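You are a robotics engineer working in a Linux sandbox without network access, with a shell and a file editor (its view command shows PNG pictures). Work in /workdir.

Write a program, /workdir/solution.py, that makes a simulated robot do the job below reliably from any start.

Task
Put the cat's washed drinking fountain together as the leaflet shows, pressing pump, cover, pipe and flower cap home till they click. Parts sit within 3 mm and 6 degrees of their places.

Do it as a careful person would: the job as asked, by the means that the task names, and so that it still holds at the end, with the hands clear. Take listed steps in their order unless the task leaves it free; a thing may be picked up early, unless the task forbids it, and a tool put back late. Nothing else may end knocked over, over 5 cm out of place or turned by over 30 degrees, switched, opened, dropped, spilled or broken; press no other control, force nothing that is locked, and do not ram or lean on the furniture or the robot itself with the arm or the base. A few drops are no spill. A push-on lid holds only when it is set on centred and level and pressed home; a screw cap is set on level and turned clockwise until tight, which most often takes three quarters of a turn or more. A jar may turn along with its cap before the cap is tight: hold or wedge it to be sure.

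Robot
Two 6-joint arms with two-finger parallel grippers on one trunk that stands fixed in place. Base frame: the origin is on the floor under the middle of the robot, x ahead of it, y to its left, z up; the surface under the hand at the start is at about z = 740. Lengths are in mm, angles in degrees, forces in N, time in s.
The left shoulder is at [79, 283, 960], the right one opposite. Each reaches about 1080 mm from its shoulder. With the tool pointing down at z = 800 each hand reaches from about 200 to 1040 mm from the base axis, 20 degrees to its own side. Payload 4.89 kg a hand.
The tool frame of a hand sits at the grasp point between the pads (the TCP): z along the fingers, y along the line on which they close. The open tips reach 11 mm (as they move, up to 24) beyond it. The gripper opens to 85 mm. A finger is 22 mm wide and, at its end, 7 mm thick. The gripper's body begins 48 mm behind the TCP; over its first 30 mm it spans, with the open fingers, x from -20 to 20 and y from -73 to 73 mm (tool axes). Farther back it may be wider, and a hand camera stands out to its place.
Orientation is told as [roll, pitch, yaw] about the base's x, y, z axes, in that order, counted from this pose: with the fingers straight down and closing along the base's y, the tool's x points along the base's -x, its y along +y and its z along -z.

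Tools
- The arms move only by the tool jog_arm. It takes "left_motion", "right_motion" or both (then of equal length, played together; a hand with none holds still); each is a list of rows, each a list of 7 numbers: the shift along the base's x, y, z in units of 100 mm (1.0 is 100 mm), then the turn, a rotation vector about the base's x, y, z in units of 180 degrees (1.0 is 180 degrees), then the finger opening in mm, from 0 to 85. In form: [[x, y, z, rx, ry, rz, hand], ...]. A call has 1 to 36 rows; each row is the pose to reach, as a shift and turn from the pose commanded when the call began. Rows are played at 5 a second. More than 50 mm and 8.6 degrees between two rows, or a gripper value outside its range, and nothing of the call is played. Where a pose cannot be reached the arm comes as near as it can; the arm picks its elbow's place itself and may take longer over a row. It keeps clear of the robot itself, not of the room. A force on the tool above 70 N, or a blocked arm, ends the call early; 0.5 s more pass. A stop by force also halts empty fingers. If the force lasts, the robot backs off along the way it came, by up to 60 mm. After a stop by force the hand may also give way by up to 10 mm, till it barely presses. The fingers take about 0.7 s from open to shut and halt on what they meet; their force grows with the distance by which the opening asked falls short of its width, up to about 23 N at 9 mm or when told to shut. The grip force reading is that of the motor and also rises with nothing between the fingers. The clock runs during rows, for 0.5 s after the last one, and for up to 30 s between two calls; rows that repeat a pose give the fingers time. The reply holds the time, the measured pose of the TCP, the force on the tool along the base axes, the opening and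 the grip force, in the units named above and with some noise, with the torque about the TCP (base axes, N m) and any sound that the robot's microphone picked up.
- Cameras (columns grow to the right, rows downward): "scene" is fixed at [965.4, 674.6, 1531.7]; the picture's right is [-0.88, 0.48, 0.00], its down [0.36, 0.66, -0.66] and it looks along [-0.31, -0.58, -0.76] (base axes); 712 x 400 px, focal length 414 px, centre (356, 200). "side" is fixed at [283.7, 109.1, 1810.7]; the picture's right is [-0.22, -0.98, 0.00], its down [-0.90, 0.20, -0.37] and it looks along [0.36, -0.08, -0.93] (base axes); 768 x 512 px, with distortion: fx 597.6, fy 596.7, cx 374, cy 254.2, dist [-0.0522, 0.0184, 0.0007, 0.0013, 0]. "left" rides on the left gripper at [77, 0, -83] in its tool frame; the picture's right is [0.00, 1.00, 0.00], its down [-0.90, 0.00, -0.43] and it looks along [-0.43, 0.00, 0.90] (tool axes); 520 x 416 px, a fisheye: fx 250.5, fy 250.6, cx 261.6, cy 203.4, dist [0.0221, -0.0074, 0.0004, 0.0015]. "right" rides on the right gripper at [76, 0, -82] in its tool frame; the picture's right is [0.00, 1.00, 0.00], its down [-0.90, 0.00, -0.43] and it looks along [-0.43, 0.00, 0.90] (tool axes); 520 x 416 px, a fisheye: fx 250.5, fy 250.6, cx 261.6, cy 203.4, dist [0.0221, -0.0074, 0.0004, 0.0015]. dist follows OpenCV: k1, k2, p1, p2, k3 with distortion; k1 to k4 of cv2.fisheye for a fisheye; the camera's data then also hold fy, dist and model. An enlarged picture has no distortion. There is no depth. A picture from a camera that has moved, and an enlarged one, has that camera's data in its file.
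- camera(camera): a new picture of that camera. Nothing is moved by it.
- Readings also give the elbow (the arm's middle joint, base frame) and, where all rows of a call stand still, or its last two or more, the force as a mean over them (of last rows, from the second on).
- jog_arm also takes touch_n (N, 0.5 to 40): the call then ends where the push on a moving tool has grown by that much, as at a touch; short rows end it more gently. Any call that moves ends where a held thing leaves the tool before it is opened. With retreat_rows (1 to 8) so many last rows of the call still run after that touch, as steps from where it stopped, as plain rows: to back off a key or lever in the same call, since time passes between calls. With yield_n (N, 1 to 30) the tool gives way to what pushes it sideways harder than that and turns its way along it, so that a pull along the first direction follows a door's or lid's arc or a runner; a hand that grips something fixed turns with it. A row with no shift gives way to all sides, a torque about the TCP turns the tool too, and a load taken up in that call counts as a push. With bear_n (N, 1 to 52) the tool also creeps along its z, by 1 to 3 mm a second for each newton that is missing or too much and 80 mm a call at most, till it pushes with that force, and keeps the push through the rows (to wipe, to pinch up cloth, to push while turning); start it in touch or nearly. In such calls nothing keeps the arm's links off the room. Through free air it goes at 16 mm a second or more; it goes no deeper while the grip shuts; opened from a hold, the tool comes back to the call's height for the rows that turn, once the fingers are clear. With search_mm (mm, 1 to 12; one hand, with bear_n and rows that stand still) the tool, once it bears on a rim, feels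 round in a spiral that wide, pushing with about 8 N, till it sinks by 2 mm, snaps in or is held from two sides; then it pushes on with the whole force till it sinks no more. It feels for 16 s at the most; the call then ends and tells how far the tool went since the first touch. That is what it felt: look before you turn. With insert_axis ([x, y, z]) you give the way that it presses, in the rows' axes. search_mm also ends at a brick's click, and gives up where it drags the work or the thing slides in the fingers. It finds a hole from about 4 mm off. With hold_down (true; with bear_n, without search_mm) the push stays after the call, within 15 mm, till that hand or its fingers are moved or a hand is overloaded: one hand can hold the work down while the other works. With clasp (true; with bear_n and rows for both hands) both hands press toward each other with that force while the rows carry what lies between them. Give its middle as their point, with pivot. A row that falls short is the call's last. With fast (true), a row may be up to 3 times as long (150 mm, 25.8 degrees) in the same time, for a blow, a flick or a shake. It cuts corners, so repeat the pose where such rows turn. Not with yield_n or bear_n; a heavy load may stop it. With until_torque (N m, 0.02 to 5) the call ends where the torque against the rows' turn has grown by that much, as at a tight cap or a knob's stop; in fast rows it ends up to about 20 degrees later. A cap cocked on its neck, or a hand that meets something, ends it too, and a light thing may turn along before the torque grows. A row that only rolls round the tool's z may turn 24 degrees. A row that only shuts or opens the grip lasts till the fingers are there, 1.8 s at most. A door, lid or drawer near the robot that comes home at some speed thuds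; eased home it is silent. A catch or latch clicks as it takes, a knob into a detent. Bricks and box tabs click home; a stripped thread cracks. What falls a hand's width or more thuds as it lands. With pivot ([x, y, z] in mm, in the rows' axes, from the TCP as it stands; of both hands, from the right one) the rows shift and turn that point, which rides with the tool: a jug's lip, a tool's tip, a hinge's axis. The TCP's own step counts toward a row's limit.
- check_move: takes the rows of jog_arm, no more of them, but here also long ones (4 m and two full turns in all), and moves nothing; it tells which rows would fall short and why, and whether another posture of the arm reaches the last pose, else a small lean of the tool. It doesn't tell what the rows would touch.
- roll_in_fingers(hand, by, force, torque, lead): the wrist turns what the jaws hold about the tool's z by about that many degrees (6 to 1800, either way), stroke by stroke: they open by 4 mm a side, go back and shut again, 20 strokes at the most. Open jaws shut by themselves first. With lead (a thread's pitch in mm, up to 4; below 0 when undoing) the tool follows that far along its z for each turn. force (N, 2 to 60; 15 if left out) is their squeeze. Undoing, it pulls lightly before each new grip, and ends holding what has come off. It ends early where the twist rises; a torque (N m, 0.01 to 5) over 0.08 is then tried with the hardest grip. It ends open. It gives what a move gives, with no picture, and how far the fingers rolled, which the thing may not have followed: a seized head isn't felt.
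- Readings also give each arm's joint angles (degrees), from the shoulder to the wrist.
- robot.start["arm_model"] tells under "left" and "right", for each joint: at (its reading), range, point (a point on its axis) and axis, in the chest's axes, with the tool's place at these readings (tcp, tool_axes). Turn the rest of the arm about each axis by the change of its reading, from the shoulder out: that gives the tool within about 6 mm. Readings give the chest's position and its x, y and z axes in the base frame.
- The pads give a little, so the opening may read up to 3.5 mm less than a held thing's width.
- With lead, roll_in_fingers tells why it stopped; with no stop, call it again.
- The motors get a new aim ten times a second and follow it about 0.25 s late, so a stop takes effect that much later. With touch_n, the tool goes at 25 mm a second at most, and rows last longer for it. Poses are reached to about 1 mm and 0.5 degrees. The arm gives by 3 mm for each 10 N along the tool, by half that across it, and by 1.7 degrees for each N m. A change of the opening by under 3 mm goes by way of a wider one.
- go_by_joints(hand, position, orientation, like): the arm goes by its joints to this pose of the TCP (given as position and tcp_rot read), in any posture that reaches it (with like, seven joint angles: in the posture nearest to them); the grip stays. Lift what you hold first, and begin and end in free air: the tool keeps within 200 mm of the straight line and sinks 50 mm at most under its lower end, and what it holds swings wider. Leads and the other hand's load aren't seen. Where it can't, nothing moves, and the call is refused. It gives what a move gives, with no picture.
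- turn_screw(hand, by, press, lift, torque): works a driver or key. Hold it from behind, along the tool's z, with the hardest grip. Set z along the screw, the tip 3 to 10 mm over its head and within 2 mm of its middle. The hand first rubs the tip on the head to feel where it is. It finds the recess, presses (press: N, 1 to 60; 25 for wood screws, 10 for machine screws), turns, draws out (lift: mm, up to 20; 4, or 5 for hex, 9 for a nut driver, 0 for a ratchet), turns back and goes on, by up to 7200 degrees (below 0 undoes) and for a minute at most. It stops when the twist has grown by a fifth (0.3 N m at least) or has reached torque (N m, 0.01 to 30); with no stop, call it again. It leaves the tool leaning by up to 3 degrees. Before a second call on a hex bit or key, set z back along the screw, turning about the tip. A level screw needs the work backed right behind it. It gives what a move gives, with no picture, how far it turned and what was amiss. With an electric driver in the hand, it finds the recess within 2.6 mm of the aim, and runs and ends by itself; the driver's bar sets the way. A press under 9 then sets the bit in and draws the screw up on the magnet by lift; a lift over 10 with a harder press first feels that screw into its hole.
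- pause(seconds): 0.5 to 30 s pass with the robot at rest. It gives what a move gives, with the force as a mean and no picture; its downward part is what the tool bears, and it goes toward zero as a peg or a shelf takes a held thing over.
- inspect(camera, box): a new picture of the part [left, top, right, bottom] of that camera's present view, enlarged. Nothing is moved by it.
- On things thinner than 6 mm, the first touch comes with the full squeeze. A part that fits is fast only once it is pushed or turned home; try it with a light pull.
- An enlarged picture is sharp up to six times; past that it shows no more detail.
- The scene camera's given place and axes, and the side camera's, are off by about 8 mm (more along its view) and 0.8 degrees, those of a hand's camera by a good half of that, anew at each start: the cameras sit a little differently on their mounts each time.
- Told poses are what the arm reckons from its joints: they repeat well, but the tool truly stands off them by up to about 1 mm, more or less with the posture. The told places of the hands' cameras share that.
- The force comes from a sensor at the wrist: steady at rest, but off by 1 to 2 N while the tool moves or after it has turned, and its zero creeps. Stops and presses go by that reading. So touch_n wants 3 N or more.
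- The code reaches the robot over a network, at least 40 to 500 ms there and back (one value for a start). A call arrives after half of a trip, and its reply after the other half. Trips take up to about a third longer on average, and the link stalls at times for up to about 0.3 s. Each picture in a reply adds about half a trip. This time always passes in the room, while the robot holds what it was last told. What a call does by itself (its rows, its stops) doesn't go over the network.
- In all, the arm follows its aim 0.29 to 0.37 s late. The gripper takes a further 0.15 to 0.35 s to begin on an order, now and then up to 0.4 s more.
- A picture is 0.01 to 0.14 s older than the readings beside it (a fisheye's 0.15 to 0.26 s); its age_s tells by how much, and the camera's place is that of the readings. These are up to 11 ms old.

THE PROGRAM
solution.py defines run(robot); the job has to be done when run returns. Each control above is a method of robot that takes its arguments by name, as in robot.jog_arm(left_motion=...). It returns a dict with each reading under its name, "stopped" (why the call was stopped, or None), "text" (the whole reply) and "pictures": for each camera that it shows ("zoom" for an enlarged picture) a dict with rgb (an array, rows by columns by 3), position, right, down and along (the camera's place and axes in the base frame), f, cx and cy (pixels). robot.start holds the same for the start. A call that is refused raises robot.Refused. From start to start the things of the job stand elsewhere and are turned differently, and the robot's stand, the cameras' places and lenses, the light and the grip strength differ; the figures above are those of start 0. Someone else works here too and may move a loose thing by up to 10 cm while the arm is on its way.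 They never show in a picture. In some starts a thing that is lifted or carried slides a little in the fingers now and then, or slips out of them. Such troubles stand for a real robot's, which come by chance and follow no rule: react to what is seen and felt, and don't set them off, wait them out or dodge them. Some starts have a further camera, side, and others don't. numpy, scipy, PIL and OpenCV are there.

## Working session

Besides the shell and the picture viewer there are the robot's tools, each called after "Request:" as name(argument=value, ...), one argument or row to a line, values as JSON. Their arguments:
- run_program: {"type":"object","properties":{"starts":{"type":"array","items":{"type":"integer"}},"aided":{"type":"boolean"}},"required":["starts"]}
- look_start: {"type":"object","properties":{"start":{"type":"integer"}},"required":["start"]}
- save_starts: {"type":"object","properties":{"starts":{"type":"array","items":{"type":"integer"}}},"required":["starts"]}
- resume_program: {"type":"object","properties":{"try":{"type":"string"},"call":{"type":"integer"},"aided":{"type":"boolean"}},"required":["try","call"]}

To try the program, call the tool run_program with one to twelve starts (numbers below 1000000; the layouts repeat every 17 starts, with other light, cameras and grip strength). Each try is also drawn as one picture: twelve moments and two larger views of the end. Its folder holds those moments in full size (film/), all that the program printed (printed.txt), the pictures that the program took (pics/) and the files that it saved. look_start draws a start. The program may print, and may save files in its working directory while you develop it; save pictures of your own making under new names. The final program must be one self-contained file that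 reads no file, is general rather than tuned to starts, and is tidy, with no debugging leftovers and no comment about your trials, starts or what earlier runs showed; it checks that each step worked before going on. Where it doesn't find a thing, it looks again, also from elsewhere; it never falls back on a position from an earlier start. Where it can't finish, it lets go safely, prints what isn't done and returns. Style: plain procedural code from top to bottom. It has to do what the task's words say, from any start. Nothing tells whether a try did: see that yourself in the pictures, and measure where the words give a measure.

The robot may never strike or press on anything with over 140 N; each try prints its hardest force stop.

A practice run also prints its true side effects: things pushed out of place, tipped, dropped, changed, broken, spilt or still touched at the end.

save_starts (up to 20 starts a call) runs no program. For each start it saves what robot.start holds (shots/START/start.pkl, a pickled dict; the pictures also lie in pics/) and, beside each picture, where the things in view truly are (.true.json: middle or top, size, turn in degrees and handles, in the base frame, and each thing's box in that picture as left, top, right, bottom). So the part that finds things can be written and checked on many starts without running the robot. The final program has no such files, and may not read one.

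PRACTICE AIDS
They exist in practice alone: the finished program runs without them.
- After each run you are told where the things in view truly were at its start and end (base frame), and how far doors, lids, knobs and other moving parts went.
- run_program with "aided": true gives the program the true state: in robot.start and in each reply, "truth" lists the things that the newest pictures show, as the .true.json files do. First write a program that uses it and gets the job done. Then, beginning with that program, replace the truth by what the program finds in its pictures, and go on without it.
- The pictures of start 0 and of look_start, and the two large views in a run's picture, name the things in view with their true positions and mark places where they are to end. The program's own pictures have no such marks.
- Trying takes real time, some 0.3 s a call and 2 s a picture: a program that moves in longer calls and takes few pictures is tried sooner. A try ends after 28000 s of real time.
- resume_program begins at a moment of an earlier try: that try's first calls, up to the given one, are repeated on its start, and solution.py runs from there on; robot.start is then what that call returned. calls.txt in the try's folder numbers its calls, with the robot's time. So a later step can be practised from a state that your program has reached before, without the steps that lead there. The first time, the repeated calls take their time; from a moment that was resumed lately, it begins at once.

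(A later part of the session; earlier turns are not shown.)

```bash
cd /workdir; cat src/3_vision.py
```

```text
# ---------------------------------------------------------------- pictures

CLOSING_IN = (2.0, 1.5, 1.1, 0.8, 0.5, 0.35, 0.35)


def told_camera(picture):
    axes = np.column_stack([picture["right"], picture["down"], picture["along"]])
    return frame(picture["position"], Rotation.from_matrix(axes).as_matrix())


def new_view(picture, camera, tool=None, opening=None):
    """A picture with its camera's pose and, for a hand camera, the hand that stands in its way."""
    return {"picture": picture, "camera": camera, "tool": tool, "opening": opening, "fields": {},
            "image": cv2.GaussianBlur(picture["rgb"].astype(np.float32), (0, 0), 0.7)}


def lens_pixels(picture, local):
    x, y, z = np.moveaxis(local, -1, 0)
    r = np.maximum(np.hypot(x, y), 1e-9)
    fisheye = picture.get("model") == "fisheye"
    t = np.arctan2(r, z) if fisheye else r / np.maximum(z, 0.2 * r)
    terms = picture.get("dist", ())[:4 if fisheye else 2]
    scale = t * (1 + sum(k * np.minimum(t, 1.3) ** (2 * i + 2) for i, k in enumerate(terms))) / r
    return np.stack([picture["cx"] + picture["f"] * x * scale,
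                     picture["cy"] + picture.get("fy", picture["f"]) * y * scale], -1)


def pixels(view, points):
    return lens_pixels(view["picture"], carry(inverse(view["camera"]), points))


def pixel_size(view, point):
    return np.linalg.norm(point - view["camera"][:3, 3]) / view["picture"]["f"]


def in_sight(view, points):
    """Which points lie in the picture and clear of the hand."""
    picture, uv = view["picture"], pixels(view, points)
    seen = ((uv > 3) & (uv < np.array(picture["rgb"].shape[1::-1]) - 3)).all(-1)
    if picture.get("model") == "fisheye":
        seen &= np.linalg.norm(uv - [picture["cx"], picture["cy"]], axis=-1) < 1.05 * picture["f"]
    if view["tool"] is not None:
        back = inverse(view["tool"])
        seen &= ~hidden_by_hand(view["opening"], carry(back, points), carry(back, view["camera"][:3, 3]))
    return seen


def sample(image, uv):
    at = (uv - 0.5).astype(np.float32)
    return cv2.remap(image, at[..., 0], at[..., 1], cv2.INTER_LINEAR, borderMode=cv2.BORDER_REPLICATE)


def from_above(view, points):
    """The picture laid out on a grid of points, and where it shows them."""
    return sample(view["image"], pixels(view, points)), in_sight(view, points)


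def edge_field(image, floor=1.5):
    """Sharp edges as complex numbers: strength up to one, at twice the angle of their normal."""
    gx, gy = cv2.Sobel(image, cv2.CV_32F, 1, 0) / 8, cv2.Sobel(image, cv2.CV_32F, 0, 1) / 8
    field = (gx * gx - gy * gy).mean(-1) + 2j * (gx * gy).mean(-1)
    slope = np.sqrt(abs(field))
    ridge = np.maximum(slope - cv2.GaussianBlur(slope, (0, 0), 2.0) - 0.2, 0)
    return field / (abs(field) + 1e-6) * ridge / (ridge + floor)


def blurred(field, sigma):
    return cv2.GaussianBlur(field.real, (0, 0), sigma) + 1j * cv2.GaussianBlur(field.imag, (0, 0), sigma)


def shown_edges(view, kind, pose, others=(), every=1):
    """A part's visible edge points (its own frame), their pixels and their normals in the picture."""
    eye = view["camera"][:3, 3]
    edges = outline(kind, carry(inverse(pose), eye), every)
    points = carry(pose, edges[:, :3])
    seen = in_sight(view, points)
    for other, other_pose in others:
        back = inverse(other_pose)
        seen &= ~hidden_by(SHAPES[other]["profile"], carry(back, points), carry(back, eye))
    share, edges, uv = seen.sum() / max(len(seen), 1), edges[seen], pixels(view, points[seen])
    cells = np.floor(uv * pixel_size(view, pose[:3, 3]) / (0.9 * every ** 0.5)) @ [1, 10000]
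    apart = np.unique(cells, return_index=True)[1]
    edges, uv = edges[apart], uv[apart]
    along = unit(pixels(view, carry(pose, edges[:, :3] + 0.05 * edges[:, 3:])) - uv)
    return edges[:, :3], uv, along[:, ::-1] * [-1, 1], share


def nearest_edges(view, uv, normals, reach):
    """For each pixel: how far along its normal a like-running edge lies, and how clear that is."""
    steps = np.arange(-int(reach) - 2.0, int(reach) + 3.0)
    line = uv[:, None] + steps[:, None] * normals[:, None]
    aside = 1.5 * normals[:, None, ::-1] * [-1, 1]
    before, centre, after = (sample(view["image"], line + k * aside) for k in (-1, 0, 1))
    mean = (before + centre + after) / 3
    slope = np.linalg.norm(mean[:, 2:] - mean[:, :-2], axis=2) / 3.46
    crosswise = np.linalg.norm(after - before, axis=2)[:, 2:-2] / 5.2
    peak = slope[:, 1:-1]
    clear = (peak >= slope[:, :-2]) & (peak > slope[:, 2:]) & (peak > 1.3) & (crosswise < 0.4 * peak + 0.4)
    strength = np.where(clear, peak / (peak + 2.5), 0)
    best = (strength ** 2 * np.exp(-1.4 * (steps[2:-2] / reach) ** 2)).argmax(1)
    rows = np.arange(len(uv))
    a, b, c = (slope[rows, best + k] for k in range(3))
    offset = steps[best + 2] + np.clip(0.5 * (a - c) / np.minimum(a - 2 * b + c, -1e-6), -1, 1)
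    return offset, strength[rows, best]


def solve(misses, values, weights, scale, spreads):
    """Robust least squares for values that are expected within their spreads of zero."""
    now = misses(values)
    slopes = np.column_stack([(misses(values + 1e-3 * e) - now) / 1e-3 for e in np.eye(len(values))])
    prior, step = 1 / np.square(spreads), np.zeros(len(values))
    for _ in range(4):
        trust = weights / (1 + ((now + slopes @ step) / scale) ** 2) / scale ** 2
        step = -np.linalg.solve(slopes.T @ (slopes * trust[:, None]) + np.diag(prior),
                                slopes.T @ (trust * now) + prior * values)
    return values + step


def matches(view, kind, pose, reach, others=()):
    """Pairs a part's edge points with the picture's edges within reach (pixels)."""
    points, uv, normals, _ = shown_edges(view, kind, pose, others)
    if len(points) < 12:
        return np.zeros((0, 3)), np.zeros((0, 2)), np.zeros((0, 2)), np.zeros(0)
    offset, strength = nearest_edges(view, uv, normals, reach)
    return points, uv + offset[:, None] * normals, normals, strength


def refine(views, kind, pose, spreads, reaches, others=(), values=np.zeros(6)):
    """Pulls a pose onto the edges in some views. Spreads: shift along and turn about x, y and z."""
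    middle = middle_of(kind, pose)

    def moved(v):
        return shifted(turned_about(pose, middle, v[3:]), v[:3])

    def misses(v):
        return np.concatenate([((pixels(view, carry(moved(v), points)) - found) * normals).sum(1)
                               for view, (points, found, normals, _) in zip(views, pairs)])

    for reach in reaches:
        reach = max(reach / pixel_size(views[0], middle), 1.6)
        pairs = [matches(view, kind, moved(values), reach, others) for view in views]
        strength = np.concatenate([pair[3] for pair in pairs])
        if strength.sum() < 5:
            break
        values = solve(misses, values, strength * min(1, 60 / strength.sum()), reach / 3, spreads)
    return moved(values)


def support(view, kind, pose, others=()):
    """The share of a part's edges that the picture bears out, from 0 to 1."""
    points, uv, normals, share = shown_edges(view, kind, pose, others)
    if len(points) < 12:
        return 0.0
    near = max(0.2 / pixel_size(view, pose[:3, 3]), 0.7)
    offset, strength = nearest_edges(view, uv, normals, 1.5 * near)
    return np.mean(np.sqrt(strength) * np.exp(-0.5 * (offset / near) ** 2)) * min(1, share / 0.3)


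def edges_at(view, grain, point):
    """The view's edge field with pixels of about that size, and by how much it is shrunk."""
    shrink = max(1, round(grain / pixel_size(view, point)))
    if shrink not in view["fields"]:
        small = cv2.resize(view["image"], None, fx=1 / shrink, fy=1 / shrink, interpolation=cv2.INTER_AREA)
        view["fields"][shrink] = blurred(edge_field(small), 1.0).astype(np.complex64)
    return view["fields"][shrink], shrink


def search(view, kind, guesses, within, others=()):
    """Slides each guessed pose along x and y over the picture's edges; gives scores and poses, best first."""
    centre = middle_of(kind, guesses[0])
    field, shrink = edges_at(view, np.clip(span_of(kind) / 40, 0.5, 1.5), centre)
    pad = int(within / pixel_size(view, centre) / shrink) + 1
    windows = np.lib.stride_tricks.sliding_window_view(np.pad(field, pad + 1), (2 * pad + 1,) * 2)
    flat = np.eye(3)[:2]
    per_mm = pixels(view, centre + flat) - pixels(view, centre)
    found = []
    for guess in guesses:
        _, uv, normals, share = shown_edges(view, kind, guess, others, every=3)
        if len(uv) < 8:
            continue
        column, row = (uv / shrink).astype(int).T + 1
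        phase = ((normals[:, 0] - 1j * normals[:, 1]) ** 2).astype(np.complex64)
        score = np.tensordot(phase, windows[row, column], 1).real / len(uv) * min(1, share / 0.5)
        best = np.array(np.unravel_index(score.argmax(), score.shape))[::-1]
        found.append((score.max(), shifted(guess, np.linalg.solve(per_mm.T, (best - pad) * shrink) @ flat)))
    return sorted(found, key=lambda fit: -fit[0])


def snap(view, kind, pose, spreads, others=()):
    pose = refine([view], kind, pose, spreads, CLOSING_IN, others)
    return support(view, kind, pose, others), pose


def polish(view, kind, fit, spreads, others=()):
    """Hops out of a fit that has caught on a neighbour of the right edge."""
    for _ in range(3):
        start = fit
        sight = middle_of(kind, fit[1]) - view["camera"][:3, 3]
        hops = [sight / SHAPES[kind]["radius"], view["camera"][:3, 0], view["camera"][:3, 1]]
        for hop in hops + [-h for h in hops]:
            pose = refine([view], kind, start[1], spreads, (0.7, 0.7, 0.5, 0.35), others, np.r_[1.2 * hop, 0, 0, 0])
            fit = max(fit, (support(view, kind, pose, others), pose), key=lambda f: f[0])
        if fit[0] < start[0] + 0.02:
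            break
    return fit


def best_fit(view, kind, guesses, within, spreads, others=()):
    """Searches round the guesses and refines; gives the support and the pose."""
    rough = [pose for _, pose in search(view, kind, guesses, within, others)[:4]]
    fits = [snap(view, kind, pose, spreads, others) for pose in guesses[:1] + rough]
    return polish(view, kind, max(fits, key=lambda fit: fit[0]), spreads, others)


def fit_mount(views, bowl):
    """From views of the bowl: how a hand camera stands off its told pose, and the bowl's pose."""
    told = [view["camera"] for view in views]
    spreads = np.r_[[5] * 3, [0.5] * 3, [20] * 3, [0.25] * (3 * len(views))]

    def bowl_in(v, i):
        true = told[i] @ frame(v[:3], turn(v[3:6]))
        return told[i] @ inverse(true) @ shifted(bowl, v[6:9] + v[9 + 3 * i:12 + 3 * i])

    def misses(v):
        return np.concatenate([((pixels(views[i], carry(bowl_in(v, i), points)) - found) * normals).sum(1)
                               for i, (points, found, normals, _) in enumerate(pairs)])

    values = np.zeros(len(spreads))
    pairs = [matches(view, "bowl", view["bowl"], 2) for view in views]
    for scale in (30, 8, 2, 1, 0.6, 0.6, 0.5, 0.5):
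        values = solve(misses, values, 0.2 * np.concatenate([pair[3] for pair in pairs]), scale, spreads)
        if scale <= 2:
            pairs = [matches(view, "bowl", bowl_in(values, i), 3 * scale) for i, view in enumerate(views)]
    quality = min(support(view, "bowl", bowl_in(values, i)) for i, view in enumerate(views))
    return frame(values[:3], turn(values[3:6])), shifted(bowl, values[6:9]), quality


def tealness(rgb):
    r, g, b = np.moveaxis(rgb, -1, 0)
    return np.clip((np.minimum(g, b + 10) - r) / (g + 20) * 5 - 0.2, 0, 1) * (b < 1.35 * g + 10)


def bowl_places(views):
    """Where a teal disc of the bowl's size shows in the views, the likeliest first."""
    points = grid(np.arange(150, 1200, 6.0), np.arange(-900, 900, 6.0), TABLE_Z + 55)
    radius = np.linalg.norm(grid(*[np.arange(-126, 127, 6.0)] * 2, 0), axis=-1)
    disc, rim = radius < 80, (radius > 100) & (radius < 125)
    score = np.zeros(points.shape[:2], np.float32)
    for view in views:
        image, seen = from_above(view, points)
        teal = (tealness(image) * seen).astype(np.float32)
        score += np.maximum(cv2.filter2D(teal, -1, disc / disc.sum() - rim / rim.sum()), 0)
    peaks = (score == ndimage.maximum_filter(score, 21)) & (score > 0.1)
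    return [np.r_[p[:2], TABLE_Z + BOARD_SIZE[2]] for p in points[peaks][np.argsort(-score[peaks])][:3]]


def fit_board(views, bowl):
    """The grey board under the bowl on the wooden table: x to its right end, y to its back."""
    cell = 4.0
    steps = np.arange(-680, 681, cell)
    points = grid(bowl[0, 3] + steps, bowl[1, 3] + steps, bowl[2, 3])
    wood, count = np.zeros(points.shape[:2]), np.zeros(points.shape[:2])
    for view in views:
        image, seen = from_above(view, points)
        warmth = (image[..., 0] - image[..., 2]) / (image.sum(-1) + 30)
        near = seen & (np.linalg.norm(points - bowl[:3, 3], axis=-1) < 150) & (tealness(image) < 0.1)
        if near.sum() > 100:
            wood += seen * np.clip((warmth - np.percentile(warmth[near], 35)) / 0.04 - 1, -1, 1)
            count += seen
    wood = (wood / np.maximum(count, 1)).astype(np.float32)
    offsets = grid(*[np.arange(-448, 449, cell)] * 2, 0)

    def placed(yaw):
        outside = (abs(offsets @ turn([0, 0, yaw]))[..., :2] - BOARD_SIZE[:2] / 2).max(-1)
        strips = (np.sign(outside) * (abs(outside) < 16)).astype(np.float32)
        score = cv2.matchTemplate(wood, strips, cv2.TM_CCORR) / abs(strips).sum()
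        row, column = np.array(np.unravel_index(score.argmax(), score.shape)) + len(offsets) // 2
        return score.max(), yaw, points[row, column]

    rough = max(map(placed, np.arange(0, 180, 3.0)), key=lambda p: p[0])
    score, yaw, centre = max(map(placed, rough[1] + np.arange(-2, 2.1, 0.25)), key=lambda p: p[0])
    if toward(yaw + 90) @ centre < 0:
        yaw += 180
    return score, frame(centre, turn([0, 0, wrap(yaw)]))


def refine_board(views, board):
    """Pulls the board's outline onto the edges in sharper views."""
    x, y, _ = BOARD_SIZE / 2
    rim = trace([(x, y, 0), (-x, y, 0), (-x, -y, 0), (x, -y, 0), (x, y, 0)], 6.0)
    outward = np.cross(rim[:, 3:], UP)

    def moved(v):
        return board @ frame([v[0], v[1], 0], turn([0, 0, v[2]]))

    values = np.zeros(3)
    for reach in (9, 5, 3):
        pairs = []
        for view in views:
            flank = ((carry(inverse(board), view["camera"][:3, 3]) - rim[:, :3]) * outward).sum(1) > 0
            points = rim[:, :3] - np.outer(flank, UP) * BOARD_SIZE[2]
            seen = in_sight(view, carry(moved(values), points))
            if seen.sum() > 8:
                uv, ahead = (pixels(view, carry(moved(values), points + k * rim[:, 3:])[seen]) for k in (0, 1))
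                normals = unit(ahead - uv)[:, ::-1] * [-1, 1]
                offset, strength = nearest_edges(view, uv, normals, reach / pixel_size(view, view["aim"]))
                pairs.append((view, points[seen], uv + offset[:, None] * normals, normals, strength))
        values = solve(lambda v: np.concatenate([((pixels(view, carry(moved(v), points)) - found) * normals).sum(1)
                                                 for view, points, found, normals, _ in pairs]),
                       values, np.concatenate([pair[4] for pair in pairs]), reach / 2, (8, 8, 1))
    return moved(values)
```

```bash
cd /workdir; cat src/4_find.py
```

```text
# ---------------------------------------------------------------- finding loose parts

RESTING, PROPPED = (5, 5, 2, 4, 4, 8), (6, 6, 8, 7, 7, 8)
PLATES = ("tray", "lid")


def beyond_board(board, points):
    """How far points lie outside the board's ends and outside its long sides."""
    return abs(carry(inverse(board), points)[..., :2]) - BOARD_SIZE[:2] / 2


def ground_under(board, points):
    return board[2, 3] - BOARD_SIZE[2] * (beyond_board(board, points).max(-1) > 0)


def poses_over(kind, point, stances, grain):
    """Poses over a point, for each lean and level of the lowest edge, spun in steps of grain mm."""
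    part, poses = SHAPES[kind], []
    spins = max(1, round(np.radians(part["period"]) * part["radius"] / grain))
    for lean, level in stances:
        for spin in np.arange(spins) * part["period"] / spins:
            axes = turn(lean) @ turn([0, 0, spin])
            foot = np.r_[point[:2] - axes[:2, 2] * part["height"] / 2, level - (part["edges"][:, :3] @ axes[2]).min()]
            poses.append(frame(foot, axes))
    return poses


def resting_poses(board, kind, point):
    """The ways in which a part may stand near a point: upright or aslant on the board's edge."""
    radius, beyond = SHAPES[kind]["radius"], beyond_board(board, point)
    top, table = board[2, 3], board[2, 3] - BOARD_SIZE[2]
    levels = [top] * bool(beyond.max() < 14) + [table] * bool(beyond.max() > -6)
    stances = [(np.zeros(3), level) for level in levels]
    for axis in np.flatnonzero(abs(beyond - 6) < radius + 4):
        outward = board[:3, axis] * np.sign(carry(inverse(board), point)[axis])
        least = np.degrees(np.arcsin(BOARD_SIZE[2] / 2 / radius))
        stances += [(tilt * np.cross(UP, outward), table) for tilt in least * np.array([1, 1.4, 1.8, 2.3]) if tilt < 52]
    return poses_over(kind, point, stances, 4.5)


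def propped_poses(kind, point, level):
    """A rough sample of the ways in which a fallen part may lie or lean on something."""
    step, steepest, grain = (8, 42, 200) if kind in PLATES else (15, 65 if kind in KEYED else 110, 9)
    stances = [(tilt * toward(way), level) for tilt in range(0, steepest, step)
               for way in np.linspace(0, 360, 1 + int(360 / step * np.sin(np.radians(tilt))), endpoint=False)]
    return poses_over(kind, point, stances, grain)


def tumble(view, kind, pose):
    """Fits a part of which the lean, the spin and the distance are known only roughly."""
    sight = unit(pose[:3, 3] - view["camera"][:3, 3])
    for step in np.array([1, 0.5]) * (4 if kind in PLATES else 7):
        spins = spun(pose, np.degrees(0.5 * step / SHAPES[kind]["radius"]), SHAPES[kind]["period"] or 1)
        pose = (search(view, kind, spins, 8) + [(0, pose)])[0][1]
        guesses = [shifted(turned_about(pose, middle_of(kind, pose), [x, y, 0]), 2.5 * depth * sight)
                   for x, y, depth in step * (np.array(list(np.ndindex(3, 3, 3))) - 1)]
        pose = (search(view, kind, guesses, 8) + [(0, pose)])[0][1]
    return polish(view, kind, snap(view, kind, pose, PROPPED), PROPPED)


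def looks_like(view, kind, point):
    """Whether a coloured part's hue shows near a point."""
    if SHAPES[kind]["hue"] is None:
        return True
    least, greatest, vivid = SHAPES[kind]["hue"]
    steps = np.linspace(-1, 1, 31) * (SHAPES[kind]["radius"] + 8)
    hsv = cv2.cvtColor(from_above(view, point + grid(steps, steps, 0))[0] / 255, cv2.COLOR_RGB2HSV)
    return np.mean((hsv[..., 0] > least) & (hsv[..., 0] < greatest) & (hsv[..., 1] > vivid)) > 0.02


def covers(parts, view, point):
    """Whether one of the parts stands where the view shows a point."""
    for kind, pose in parts:
        hull = cv2.convexHull(pixels(view, carry(pose, SHAPES[kind]["edges"][:, :3])).astype(np.float32))
        if cv2.pointPolygonTest(hull, tuple(map(float, pixels(view, point))), False) > 0:
            return True
    return False


def busy_spots(board, views):
    """Points over the table round which edges run all ways, each with the view that shows it best."""
    ends = BOARD_SIZE[:2] / 2 + 130
    points = carry(board, grid(np.arange(-ends[0], ends[0], 2.0), np.arange(-ends[1], ends[1] - 60, 2.0), 10))
    middles, energies = [], []
    for view in views:
        field, shrink = edges_at(view, 0.7, view["aim"])
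        sigma = 8.0 / shrink / pixel_size(view, view["aim"])
        energy = cv2.GaussianBlur(abs(field), (0, 0), sigma) - abs(blurred(field, sigma))
        seen = ndimage.binary_erosion(in_sight(view, points), iterations=4)
        energies.append(sample(energy, pixels(view, points) / shrink) * seen)
        middles.append(ndimage.distance_transform_edt(seen))
    spots = []
    for view, energy, middle in zip(views, energies, middles):
        peaks = (energy == ndimage.maximum_filter(energy, 15)) & (energy > 0.065)
        spots += [(view, point) for point in points[peaks & (middle > 0.75 * np.max(middles, 0))]]
    return spots


def find_parts(board, spots, wanted, known):
    """Looks for standing parts (one entry a piece) away from the known ones; gives the found and the missing."""
    found, missing = [], list(wanted)
    for kinds in (PLATES, SHAPES):
        spots, fits = [spot for spot in spots if not covers(known + found, *spot)], []
        for kind in set(kinds) & set(missing):
            rough = []
            for view, point in spots:
                if looks_like(view, kind, point):
                    guesses = resting_poses(board, kind, along_sight(view, kind, point, board[2, 3]))
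                    rough += [(*fit, view) for fit in search(view, kind, guesses, leeway(kind))[:2]]
            for _, pose, view in sorted(rough, key=lambda fit: -fit[0])[:4 + 4 * missing.count(kind)]:
                fits.append((*snap(view, kind, pose, RESTING), kind, view))
        for score, pose, kind, view in sorted(fits, key=lambda fit: -fit[0]):
            if kind in missing and score > 0.45 and not overlaps(known + found, kind, pose):
                found.append((kind, grounded(board, view, kind, pose)))
                missing.remove(kind)
                note('found', kind, round(score, 2), middle_of(kind, pose).round(), round(tilt_of(pose)))  #DBG
    return found, missing


def fallen_poses(board, spots, kind, parts, each):
    """Where a part may lie at the spots, whatever way up and on whatever part; the likeliest first."""
    rough = []
    for view, point in spots:
        skin = skin_of(parts, point)
        behind = np.linalg.norm(np.cross(skin - point, unit(point - view["camera"][:3, 3])), axis=1) < 4
        level = skin[behind, 2].max(initial=ground_under(board, point))
        guesses = propped_poses(kind, along_sight(view, kind, point, level), level)
        fits = [fit for fit in search(view, kind, guesses, leeway(kind)) if not overlaps(parts, kind, fit[1])]
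        rough += [(*fit, view) for fit in fits[:each]]
    fits = [tumble(view, kind, pose) for _, pose, view in sorted(rough, key=lambda fit: -fit[0])[:14]]
    note('cand', kind, len(spots), [(round(score, 2), *middle_of(kind, pose).round(), round(tilt_of(pose))) for score, pose in sorted(fits, key=lambda f: -f[0])[:6]])  #DBG
    return [pose for _, pose in sorted(fits, key=lambda fit: -fit[0]) if not overlaps(parts, kind, pose)]


def joint_fit(views, kind, pose, others):
    """Fits a pose from one of the views to all of them; gives the least support and the pose."""
    sights = [unit(pose[:3, 3] - view["camera"][:3, 3]) for view in views]
    guesses = [shifted(pose, depth * sight) for sight in sights for depth in np.arange(-12, 13, 1.5)]
    pose = max(guesses, key=lambda guess: sum(support(view, kind, guess) for view in views))
    pose = refine(views, kind, pose, PROPPED, CLOSING_IN, others)
    return min(support(view, kind, pose, others) for view in views), pose


def leeway(kind):
    """How far from a busy spot the middle of a part may be."""
    return min(14 + 0.6 * span_of(kind), 36)


def grounded(board, view, kind, pose):
    """A pose moved along the line of sight till the part rests on the board or the table."""
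    lowest, sight = carry(pose, SHAPES[kind]["skin"])[:, 2].min(), pose[:3, 3] - view["camera"][:3, 3]
    level = min(board[2, 3], board[2, 3] - BOARD_SIZE[2], key=lambda z: abs(z - lowest))
    return shifted(pose, (level - lowest) / sight[2] * sight)


def along_sight(view, kind, point, level):
    """The point on the same line of sight at the height where a part on that level shows most edges."""
    sight = point - view["camera"][:3, 3]
    return point + sight / sight[2] * (level + 0.75 * SHAPES[kind]["height"] - point[2])


def overlaps(parts, kind, pose):
    """Whether a part would stand where one of the parts does."""
    return any(np.linalg.norm(middle_of(kind, pose) - middle_of(other, place))
               < min(SHAPES[kind]["radius"], SHAPES[other]["radius"], 22) for other, place in parts if other != "bowl")
```

```bash
cd /workdir; cat src/5_motion.py src/6_plan.py
```

```text
# ---------------------------------------------------------------- the arms

CELL = 1.0  # The arm moves on a grid this fine.
RUN_UP = 5


def new_arm(start, hand):
    """An arm's dimensions from its model, and the place of its camera."""
    model = start["arm_model"][hand]
    point, across = np.array(model["point"]), np.array(model["axis"][1])
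    base = np.array(start["chest position"]) + point[0] @ np.array(start["chest axes"])
    return {"base": base,
            "offset": (point[5] - point[0]) @ across,
            "upper": np.linalg.norm(np.cross(point[3] - point[1], across)),
            "fore": np.linalg.norm(np.cross(point[4] - point[3], across)),
            "wrist": abs((point[6] - point[5]) @ model["axis"][5]),
            "hand": (model["tcp"] - point[5]) @ model["tool_axes"][2],
            "rest": frame([base[0] + 370, 1.15 * base[1], TABLE_Z + 390], tool_axes(0)),
            "lens": start["pictures"][hand],
            "mount": inverse(read_tool(start, hand)) @ told_camera(start["pictures"][hand]),
            "correction": np.eye(4), "aim": read_tool(start, hand), "opening": 85.0}


def read_tool(reply, hand):
    axes = Rotation.from_euler("xyz", reply[hand + "_tcp_rot"], degrees=True).as_matrix()
    return frame(reply[hand + "_position"], axes @ DOWN_AXES)


def tool_of(job, hand):
    return read_tool(job["reply"], hand)


def posture(arm, tool):
    """The arm's heading, its wrist's roll, its stretch (1 is straight) and its wrist's three corners."""
    centre = tool[:3, 3] - arm["hand"] * tool[:3, 2]
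    out = centre - arm["base"]
    azimuth = heading(out) - np.degrees(np.arcsin(np.clip(arm["offset"] / np.hypot(out[0], out[1]), -1, 1)))
    across = toward(azimuth + 90)
    link = unit(np.cross(tool[:3, 2], across))
    roll = np.degrees(np.arctan2(link @ tool[:3, 1], -link @ tool[:3, 0]))
    bend = centre - arm["wrist"] * link
    first = bend - arm["offset"] * across
    stretch = np.linalg.norm(first - arm["base"]) / (arm["upper"] + arm["fore"])
    return azimuth, roll, stretch, np.array([centre, bend, first])


def reaches(arm, tool):
    azimuth, roll, stretch, _ = posture(arm, tool)
    return abs(roll) < 160 and 0.24 < stretch < 0.985 and abs(tool[:3, 2] @ toward(azimuth + 90)) < 0.9


def path_between(arm, start, end, pace):
    """Poses on a straight line, gentle at both ends, turning the way that the wrist's range allows."""
    yaws, leans = [], []
    for pose in (start, end):
        (yaw, lean), (azimuth, roll, _, _) = yaw_and_lean(pose), posture(arm, pose)
        yaws.append(azimuth - roll + wrap(yaw - azimuth + roll))
        leans.append(lean)
    degrees = abs(yaws[1] - yaws[0]) + np.linalg.norm(leans[1] - leans[0])
    rows = int(max(np.linalg.norm(end[:3, 3] - start[:3, 3]) / pace, degrees / 8.4)) + 1
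    shares = np.r_[np.arange(rows) + 0.5, rows] / rows if rows > 1 else [1]
    return [frame(start[:3, 3] + (end[:3, 3] - start[:3, 3]) * s,
                  tool_axes(yaws[0] + (yaws[1] - yaws[0]) * s, leans[0] + (leans[1] - leans[0]) * s)) for s in shares]


def apart(a, b):
    """How far apart two poses are; a degree counts as 2 mm."""
    return max(np.linalg.norm(a[:3, 3] - b[:3, 3]), 2 * np.linalg.norm(turn_vector(a[:3, :3] @ b[:3, :3].T)))


def listen(job):
    """Keeps track of the joints that are fast. Where one pops, it is the weakest."""
    for sound in re.findall("snap|pop", job["reply"].get("heard") or ""):
        if sound == "snap":
            job["clicked"].add(job["pushed"])
        else:
            job["clicked"].discard(next((kind for kind in WEAKEST_FIRST if kind in job["clicked"]), None))


def jog(job, hand, poses, **limits):
    """Plays poses as the rows of one call, and keeps track of the pose that is commanded."""
    arm = job["arms"][hand]
    start = arm["aim"]
    rows = np.round([[*(pose[:3, 3] - start[:3, 3]) / 100, *turn_vector(pose[:3, :3] @ start[:3, :3].T) / 180,
                      arm["opening"]] for pose in poses], 3)
    job["reply"] = job["robot"].jog_arm(**{hand + "_motion": rows.tolist()}, **limits)
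    listen(job)
    end, here = frame(start[:3, 3] + 100 * rows[-1, :3], turn(180 * rows[-1, 3:6]) @ start[:3, :3]), tool_of(job, hand)
    trust = 1.0 if job["reply"]["stopped"] or apart(here, end) > 10 else 0.15 * (apart(start, end) > 25)
    arm["aim"] = frame(end[:3, 3] + trust * (here[:3, 3] - end[:3, 3]),
                       turn(trust * turn_vector(here[:3, :3] @ end[:3, :3].T)) @ end[:3, :3])
    return job["reply"]


def move(job, hand, *stops, pace=47):
    """Takes the hand through free air from stop to stop."""
    arm, ahead, shortfalls = job["arms"][hand], list(stops), 0
    while ahead:
        here = arm["aim"]
        legs = [path_between(arm, a, b, pace) for a, b in zip([here] + ahead, ahead)]
        poses = [pose for leg in legs for pose in leg] + [ahead[-1]]
        count = min(len(poses), 36)
        turns = [np.linalg.norm(turn_vector(pose[:3, :3] @ here[:3, :3].T)) for pose in poses[:count]]
        count = next((i for i, degrees in enumerate(turns) if degrees > 170), count)
        if jog(job, hand, poses[:count])["stopped"]:
            raise RuntimeError(f"the {hand} arm was stopped: {job['reply']['stopped']}")
        done = int((np.cumsum([len(leg) for leg in legs]) <= count).sum())
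        if apart(tool_of(job, hand), poses[count - 1]) > 5:
            done, shortfalls = min(done, len(ahead) - 1), shortfalls + 1
        if shortfalls > 1:
            raise RuntimeError(f"the {hand} arm fell short of its pose")
        ahead = ahead[done:]


def set_fingers(job, hand, opening, rows=3):
    job["arms"][hand]["opening"] = float(np.clip(opening, 0, 85))
    return jog(job, hand, [job["arms"][hand]["aim"]] * rows)[hand + "_gripper_width"]


def hand_view(job, hand, picture):
    arm, told = job["arms"][hand], told_camera(picture)
    return new_view(picture, told @ arm["correction"], told @ inverse(arm["mount"]),
                    job["reply"][hand + "_gripper_width"])


def look_wide(job, hand):
    return hand_view(job, hand, job["robot"].camera(camera=hand)["pictures"][hand])


def look_at(job, hand, point, radius):
    """An enlarged picture of a ball round a point, from where the hand is."""
    arm = job["arms"][hand]
    local = carry(inverse(tool_of(job, hand) @ arm["mount"] @ arm["correction"]), point)
    size = np.array(arm["lens"]["rgb"].shape[1::-1])
    centre = np.clip(lens_pixels(arm["lens"], local), 45, size - 45)
    half = max(arm["lens"]["f"] * np.arcsin(min(radius / np.linalg.norm(local), 0.75)), 38)
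    box = np.r_[np.maximum(centre - half, 0), np.minimum(centre + half, size)]
    reply = job["robot"].inspect(camera=hand, box=[int(v) for v in box])
    return dict(hand_view(job, hand, reply["pictures"]["zoom"]), aim=point)


def vantage(arm, point, distance, yaw=0.0, pitch=0.0, roll=0.0):
    """A tool pose whose camera looks at a point, leaning as far as the arm's reach demands."""
    azimuth = posture(arm, frame(point, DOWN_AXES))[0]
    aim = carry(arm["mount"], [0, -0.15 * distance, distance])
    for extra in sorted(range(-50, 30, 5), key=abs):
        axes = turn((pitch + extra) * toward(azimuth + 90)) @ tool_axes(azimuth + yaw, roll * toward(azimuth))
        pose = frame(point - axes @ aim, axes)
        if reaches(arm, pose) and posture(arm, pose)[2] < 0.97:
            return pose
    raise RuntimeError("a place to look from is out of reach")


def raised(tool):
    return shifted(tool, max(TRAVEL_Z - tool[2, 3], 0) * UP)


def park(job, hand):
    here, rest = tool_of(job, hand), job["arms"][hand]["rest"]
    if np.linalg.norm(here[:3, 3] - rest[:3, 3]) > 20:
        move(job, hand, raised(here), rest)


def carrying_pose(job, tool):
    """The tool just so high over its place that the hand and its load clear everything round them."""
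    hand, kind = job["hand"], job["load"]
    hull = box_points(np.vstack([hand_boxes(GRIPS[kind][0]), CAMERA_BOXES]), 3)
    points = carry(tool, np.vstack([hull, carry(job["held"], SHAPES[kind]["skin"])]))
    rise = job["board"][2, 3] + 42 - points[:, 2].min()
    for name, pose in all_but(job):
        skin, middle = carry(pose, SHAPES[name]["skin"]), middle_of(name, pose)
        reach = np.linalg.norm((skin - middle)[:, :2], axis=1).max()
        near = np.linalg.norm((points - middle)[:, :2], axis=1) < reach + 30
        rise = max(rise, skin[:, 2].max() + 14 - points[near, 2].min(initial=np.inf))
    while tool[2, 3] + rise < TRAVEL_Z \
            and crowding(job, hand, shifted(tool, rise * UP), (85,), NO_POINTS, NO_POINTS) > 3:
        rise += 10
    return shifted(tool, rise * UP)


def low_road(job, start, end):
    """Poses between two places along which a load stays low, so that it can't fall far."""
    poses = [start] + path_between(job["arms"][job["hand"]], start, end, 30)
    heights = np.array([carrying_pose(job, pose)[2, 3] for pose in poses])
    heights[[0, -1]] = np.maximum(heights[[0, -1]], [start[2, 3], end[2, 3]])
    ramps = [heights - 30 * np.maximum(abs(np.arange(len(poses)) - i) - 1, 0) for i in range(len(poses))]
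    return [shifted(pose, (ramp.max() - pose[2, 3]) * UP) for pose, ramp in zip(poses, ramps)]


def travel(job, hand, goal):
    """Parks the other hand, and goes up and over everything to the goal."""
    park(job, HANDS[hand == "left"])
    job["hand"], here = hand, tool_of(job, hand)
    if job["load"]:
        move(job, hand, *low_road(job, here, goal), goal)
    else:
        move(job, hand, *[raised(pose) for pose in (here, goal) if pose[2, 3] < TRAVEL_Z - 5], goal)


def settle(job, hand, goal, point):
    """Brings a point of the tool frame closely over its goal. Only a long hop shifts the arm's grid."""
    move(job, hand, goal)
    for hop in range(6):
        miss = (carry(goal, point) - carry(tool_of(job, hand), point)) * [1, 1, 0]
        note('settle', miss, job['arms'][hand]['aim'][:2, 3] - tool_of(job, hand)[:2, 3], turn_vector(goal[:3, :3] @ tool_of(job, hand)[:3, :3].T))  #DBG
        if np.linalg.norm(miss) < 0.25 + 0.07 * hop:
            break
        aim = frame(np.r_[(tool_of(job, hand)[:3, 3] + miss)[:2], goal[2, 3]], goal[:3, :3])
        aside = shifted(aim, 16 * toward(heading(job["board"][:3, 0]) - 30 - 24 * hop))
        jog(job, hand, [aside, aside, aim, aim, aim])


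def slide(job, hand, rise, pace=4.0):
    """Goes straight up or down, slowly enough to stay in one column of the arm's grid."""
    arm = job["arms"][hand]
    rows = int(min(abs(rise) / pace + 1, 34))
    start = frame(np.r_[tool_of(job, hand)[:2, 3], arm["aim"][2, 3]], arm["aim"][:3, :3])
    if jog(job, hand, [shifted(start, rise * min(row / rows, 1) * UP) for row in range(1, rows + 2)])["stopped"]:
        raise RuntimeError(f"the {hand} arm was stopped: {job['reply']['stopped']}")


def feel_along(job, hand, way, distance, pace, force):
    """Goes that far along a way at a steady pace (mm a row); tells whether it met something."""
    start, rows = job["arms"][hand]["aim"], int(np.clip(distance / pace + 1, 1, 34))
    shares = np.r_[np.arange(rows) + 0.5, rows, rows] / rows
    return bool(jog(job, hand, [shifted(start, way * distance * s) for s in shares], touch_n=force)["stopped"])


def step_to(job, hand, aim):
    """Makes one short step and gives the force at rest."""
    reply = jog(job, hand, [aim] * 3)
    return np.array(reply.get(hand + "_mean force", reply[hand + "_force"]))


def ease_down(job, hand, steps, force, side_force):
    """Goes down cell by cell, feeling at rest, till a sound or too much force; gives the steps and the push.

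    The first three steps go through free air. They give the force's zero, and bring the commanded pose to
    the middle of its cell: near a border, a step down may throw the hand sideways by a whole cell.
    """
    arm, places, zeros = job["arms"][hand], [], []
    trace_ = []  #DBG
    for done in range(1, steps + 1):
        if done <= 3:
            places.append(tool_of(job, hand)[:2, 3])
        aim = frame(np.r_[np.mean(places, 0), arm["aim"][2, 3] - CELL], arm["aim"][:3, :3])
        felt = step_to(job, hand, aim)
        zeros += [felt] * (done <= 3)
        push = felt - np.mean(zeros[-2:], 0)
        trace_.append('%d:%.1f/%.1f/%.1f@%.1f,%.1f,%.1f' % (done, *push @ turn([0, 0, posture(arm, aim)[0]]), *(job['reply'][hand + '_position'] - aim[:3, 3]) @ turn([0, 0, posture(arm, aim)[0]])))  #DBG
        if job["reply"].get("heard") or job["reply"]["stopped"] or push[2] > force \
                or np.linalg.norm(push[:2]) > side_force:
            break
    note('ease', job['pushed'], *trace_, job['reply'].get('heard') or '')  #DBG
    return done, push


def run_down(job, hand, distance):
    """Lowers a part that is threaded on its mate in short steps, as far as it runs freely."""
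    arm, places = job["arms"][hand], [tool_of(job, hand)[:2, 3]]
    forces = [step_to(job, hand, arm["aim"])]
    trace_ = []  #DBG
    for _ in range(int(distance / (3 * CELL) + 0.3)):
        places.append(tool_of(job, hand)[:2, 3])
        aim = frame(np.r_[np.mean(places[-4:], 0), arm["aim"][2, 3] - 3 * CELL], arm["aim"][:3, :3])
        forces.append(step_to(job, hand, aim))
        push = forces[-1] - np.median(forces[:3], 0)
        trace_.append('%.1f/%.1f/%.1f@%.1f,%.1f' % (*push @ turn([0, 0, posture(arm, aim)[0]]), *(job['reply'][hand + '_position'][:2] - places[0]) @ turn([0, 0, posture(arm, aim)[0]])[:2, :2]))  #DBG
        if job["reply"].get("heard") or job["reply"]["stopped"] or push[2] > 4 or np.linalg.norm(push[:2]) > 1.6:
            break
    note('run', job['pushed'], *trace_, job['reply'].get('heard') or '')  #DBG


def ease_up(job, hand, steps):
    for _ in range(steps):
        jog(job, hand, [shifted(job["arms"][hand]["aim"], CELL * UP)])


# ---------------------------------------------------------------- choosing a grip

# Width where it is held; heights over its foot of the fingertips and of the top of the wall that they hold.
GRIPS = {"motor": (39.9, 8, 22), "impeller": (21.9, 17.5, 24), "cover": (39.7, 3, 15), "sleeve": (58.7, 10, 29),
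         "pipe": (18, 52, 83), "tray": (27.9, 10, 18.2), "pod": (45.8, 6.5, 14.2), "lid": (29.9, 11, 25),
         "collar": (26, 4, 14), "ring": (26, 4, 14), "cap": (25.9, 2.5, 11)}
NO_POINTS = np.zeros((0, 3))
CAMERA_BOXES = np.array([[(0, -14, -135), (62, 14, -88)], [(56, -21, -122), (102, 21, -70)]])


def built(job, kind):
    return next((pose for name, pose in job["built"] if name == kind), None)


def all_but(job, *poses):
    """All things on the table but those at the given poses."""
    return [(kind, pose) for kind, pose in job["built"] + job["loose"] + job["pegs"]
            if not any(pose is other for other in poses)]


def tip_on_axis(height, yaw, pitch, aside, opening):
    """The tool in a part's frame, with a point of its tips' end on the part's axis; aside is toward the low corner."""
    axes = turn([0, 0, yaw]) @ turn([0, pitch, 0]) @ DOWN_AXES
    return frame(height * UP - axes @ [-np.sign(pitch) * aside, 0, tip_reach(opening)], axes)


def grip_pose(kind, yaw, pitch, aside):
    """The tool in a part's frame, pitched about the line on which the fingers close."""
    width, height, top = GRIPS[kind]
    rise = (11 - aside) * abs(np.sin(np.radians(pitch)))
    return tip_on_axis(min(height + rise, top - 4), yaw, pitch, aside, width)


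def skin_of(parts, near):
    """Points all over those of the parts that are near a point."""
    points = np.vstack([carry(pose, SHAPES[kind]["skin"]) for kind, pose in parts] + [NO_POINTS])
    return points[np.linalg.norm(points - near, axis=1) < 190]


def box_points(boxes, count):
    """So many points along each way through each box, corners included."""
    shares = np.array(list(np.ndindex(count, count, count)))[:, None] / (count - 1)
    return (boxes[:, 0] + shares * (boxes[:, 1] - boxes[:, 0])).reshape(-1, 3)


def gap_to(points, tool, boxes):
    """The least gap, up to 8 mm, between points and the hand on its way in along its own axis."""
    local, gap = carry(inverse(tool), points).T, 8.0
    for low, high in boxes:
        x, y, z = local[:, local[2] < high[2] + gap]
        beyond = np.array([np.maximum(low[0] - x, x - high[0]), np.maximum(low[1] - y, y - high[1]), z - high[2]])
        gap = np.sqrt(np.square(beyond.clip(0)).sum(0).min(initial=gap ** 2))
    return gap


def crowding(job, hand, tool, openings, own, others):
    """A cost for how near the hand comes to the part it takes, other parts, the ground, leaflet and robot."""
    board = job["board"]
    boxes = np.concatenate([hand_boxes(opening) for opening in openings] + [CAMERA_BOXES])
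    corners = carry(tool, box_points(boxes, 2))
    wrist = posture(job["arms"][hand], tool)[3]
    outer = np.vstack([corners, wrist - 55 * UP + 30 * board[:3, 1], wrist + 60 * board[:3, 1]])
    behind = carry(inverse(board), outer)
    leaflet = 160 + 0.35 * behind[:, 2] - behind[:, 1]
    leaflet = np.maximum(leaflet + max(carry(inverse(board), tool[:3, 3])[1] - 115, 0), behind[:, 2] - 275).min()
    robot = np.maximum(outer[:, 0] - 175, outer[:, 2] - TABLE_Z - 100).min()
    ground = min((outer[:, 2] - ground_under(board, outer)).min(), gap_to(job["rim"], tool, boxes))
    if min(leaflet, robot) < 0 or ground < 1.2 or gap_to(own, tool, hand_boxes(openings[0])) < 0.7:
        return np.inf
    gap = gap_to(others, tool, boxes)
    return 3 * max(7 - gap, 0) + 2 * max(2.5 - ground, 0) + 0.2 * max(25 - leaflet, 0) if gap >= 1 else np.inf


def strain(arm, *tools):
    """A cost for poses near the ends of an arm's reach; it keeps off the trunk and the other arm."""
    if not all(reaches(arm, tool) for tool in tools):
        return np.inf
    _, rolls, stretches, wrists = zip(*(posture(arm, tool) for tool in tools))
    x, y, _ = np.array([wrist[0] for wrist in wrists]).T
    across = -np.sign(arm["base"][1]) * y
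    if np.any((across > 345) | ((x < 260) & (across > -320))
              | (np.hypot(x - arm["base"][0], y + arm["base"][1]) < 340)):
        return np.inf
    return 200 * max(max(stretches) - 0.94, 0) + 100 * max(0.3 - min(stretches), 0) + 0.02 * max(np.abs(rolls))


def hover_over(grasp):
    back = -grasp[:3, 2]
    return shifted(grasp, back * np.clip((TRAVEL_Z - grasp[2, 3]) / back[2], 60, 190))


def best_setting(job, hand, kind, grip, seats, roll, others):
    """The cheapest way to set a gripped part on one of the seats: cost, tool pose and seat."""
    arm, width = job["arms"][hand], GRIPS[kind][0]
    tools = [seat @ grip for seat in seats]
    costs = [strain(arm, tool, raised(tool)) + 0.02 * abs(posture(arm, tool)[1] - roll) for tool in tools]
    options = [(np.inf, None, None)]
    for i in np.argsort(costs):
        if costs[i] == np.inf or len(options) > 4:
            break
        cost = costs[i] + crowding(job, hand, tools[i], (width + 9, width), NO_POINTS, others)
        options += [(cost, tools[i], seats[i])] * bool(cost < np.inf)
    return min(options, key=lambda option: option[0])


def grips_for(kind, pose, most_pitch):
    """Grips on a part as it rests, each with a cost, in the part's frame."""
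    downhill = heading(pose[2, :3]) if tilt_of(pose) > 5 else 0
    grips = []
    for pitch in range(-most_pitch, most_pitch + 1, 8):
        usual = min(abs(pitch) / 3.5, 11)
        for aside in (usual, usual / 2, 0) if tilt_of(pose) > 30 and pitch else (usual,):
            grips += [(0.5 * abs(pitch), grip_pose(kind, downhill + yaw, pitch, aside)) for yaw in range(0, 360, 15)]
    if kind in REVERSIBLE:
        grips += [(cost, end_over_end(kind) @ grip) for cost, grip in grips]
    return grips


def end_over_end(kind):
    return frame(SHAPES[kind]["height"] * UP, turn([180, 0, 0]))


def plan_grip(job, kind, pose, seats, most_pitch):
    """The hand, grasp and opening with which a part is best taken and brought to one of the seats, or None."""
    width, others = GRIPS[kind][0], all_but(job, pose)
    own, near = skin_of([(kind, pose)], pose[:3, 3]), skin_of(others, pose[:3, 3])
    round_seat = skin_of(others, seats[0][:3, 3])
    options = []
    for cost, grip in grips_for(kind, pose, most_pitch):
        grasp = pose @ grip
        lean = angle_between(-grasp[:3, 2], UP)
        for hand, arm in job["arms"].items() if lean < 62 else ():
            effort = 0.25 * lean + strain(arm, grasp, hover_over(grasp), raised(hover_over(grasp)), raised(grasp))
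            failures = sum(hand == other and apart(grasp, tried) < 50 for other, tried in job["failed grasps"])
            options.append((cost + effort + 3 * (hand != job["hand"]) + 15 * failures, hand, grip))
    plans, best = [], np.inf
    for cost, hand, grip in sorted(options, key=lambda option: option[0]):
        if cost >= best or len(plans) > 14:
            break
        grasp = pose @ grip
        tight, play = min((14 - play + crowding(job, hand, grasp, (width + play, width), own, near), play)
                          for play in (14, 8))
        if cost + tight < best:
            upright = end_over_end(kind) if grip[2, 2] > 0 else np.eye(4)
            roll = posture(job["arms"][hand], grasp)[1]
            total = cost + tight + best_setting(job, hand, kind, upright @ grip, seats, roll, round_seat)[0]
            plans += [{"cost": total, "hand": hand, "grasp": grasp, "opening": width + play, "seen": pose,
                       "pose": pose @ upright}] * bool(total < np.inf)
            best = min(best, total)
    return min(plans, key=lambda plan: plan["cost"], default=None)


def plan_press(job, kind):
    """The hand, tool pose and opening with which the fingertips come down on a built part.

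    They come down shut, but on the cover they stand astride its nozzle, and lean away from the pipe.
    """
    pose, opening, height = built(job, kind), 0, SHAPES[kind]["height"]
    if kind == "cover":
        opening, height = 23, 15.9
    leaning = kind == "cover" and built(job, "pipe") is not None
    others = skin_of(all_but(job, pose), pose[:3, 3])
    options = []
    for hand, arm in job["arms"].items():
        for yaw in range(0, 360, 15):
            for pitch in (28, -28, 33, -33) if leaning else (0,):
                tool = frame(pose[:3, 3]) @ tip_on_axis(height, yaw, pitch, 11, opening)
                cost = strain(arm, tool, raised(tool)) + 3 * (hand != job["hand"])
                if cost < np.inf:
                    cost += crowding(job, hand, shifted(tool, 2 * UP), (opening,), NO_POINTS, others)
                options.append((cost, hand, tool))
    cost, hand, tool = min(options, key=lambda option: option[0])
    if cost == np.inf:
        raise RuntimeError(f"no finger gets at the {kind} to press it")
    return hand, tool, opening


def clear_spots(job, kind, others):
    """Up to three places on the board with room for a part, within easy reach."""
    x, y, _ = BOARD_SIZE / 2 - SHAPES[kind]["radius"] - 4
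    points = carry(job["board"], grid(np.arange(-x, x, 8), np.arange(-y, y, 8), 0)).reshape(-1, 3)
    room = np.min([np.linalg.norm((points - middle_of(name, pose))[:, :2], axis=1)
                   - (span_of(name) if tilt_of(pose) > 10 else SHAPES[name]["radius"]) for name, pose in others], 0)
    room -= SHAPES[kind]["radius"]
    merit = np.minimum(room, 45) - 0.08 * np.linalg.norm(points - carry(job["board"], [60, -30, 0]), axis=1)
    spots = []
    for i in np.argsort(-merit):
        if room[i] > 5 and len(spots) < 3 and all(np.linalg.norm(points[i] - spot) > 80 for spot in spots):
            spots.append(points[i])
    return [frame(spot, job["board"][:3, :3]) for spot in spots]
```

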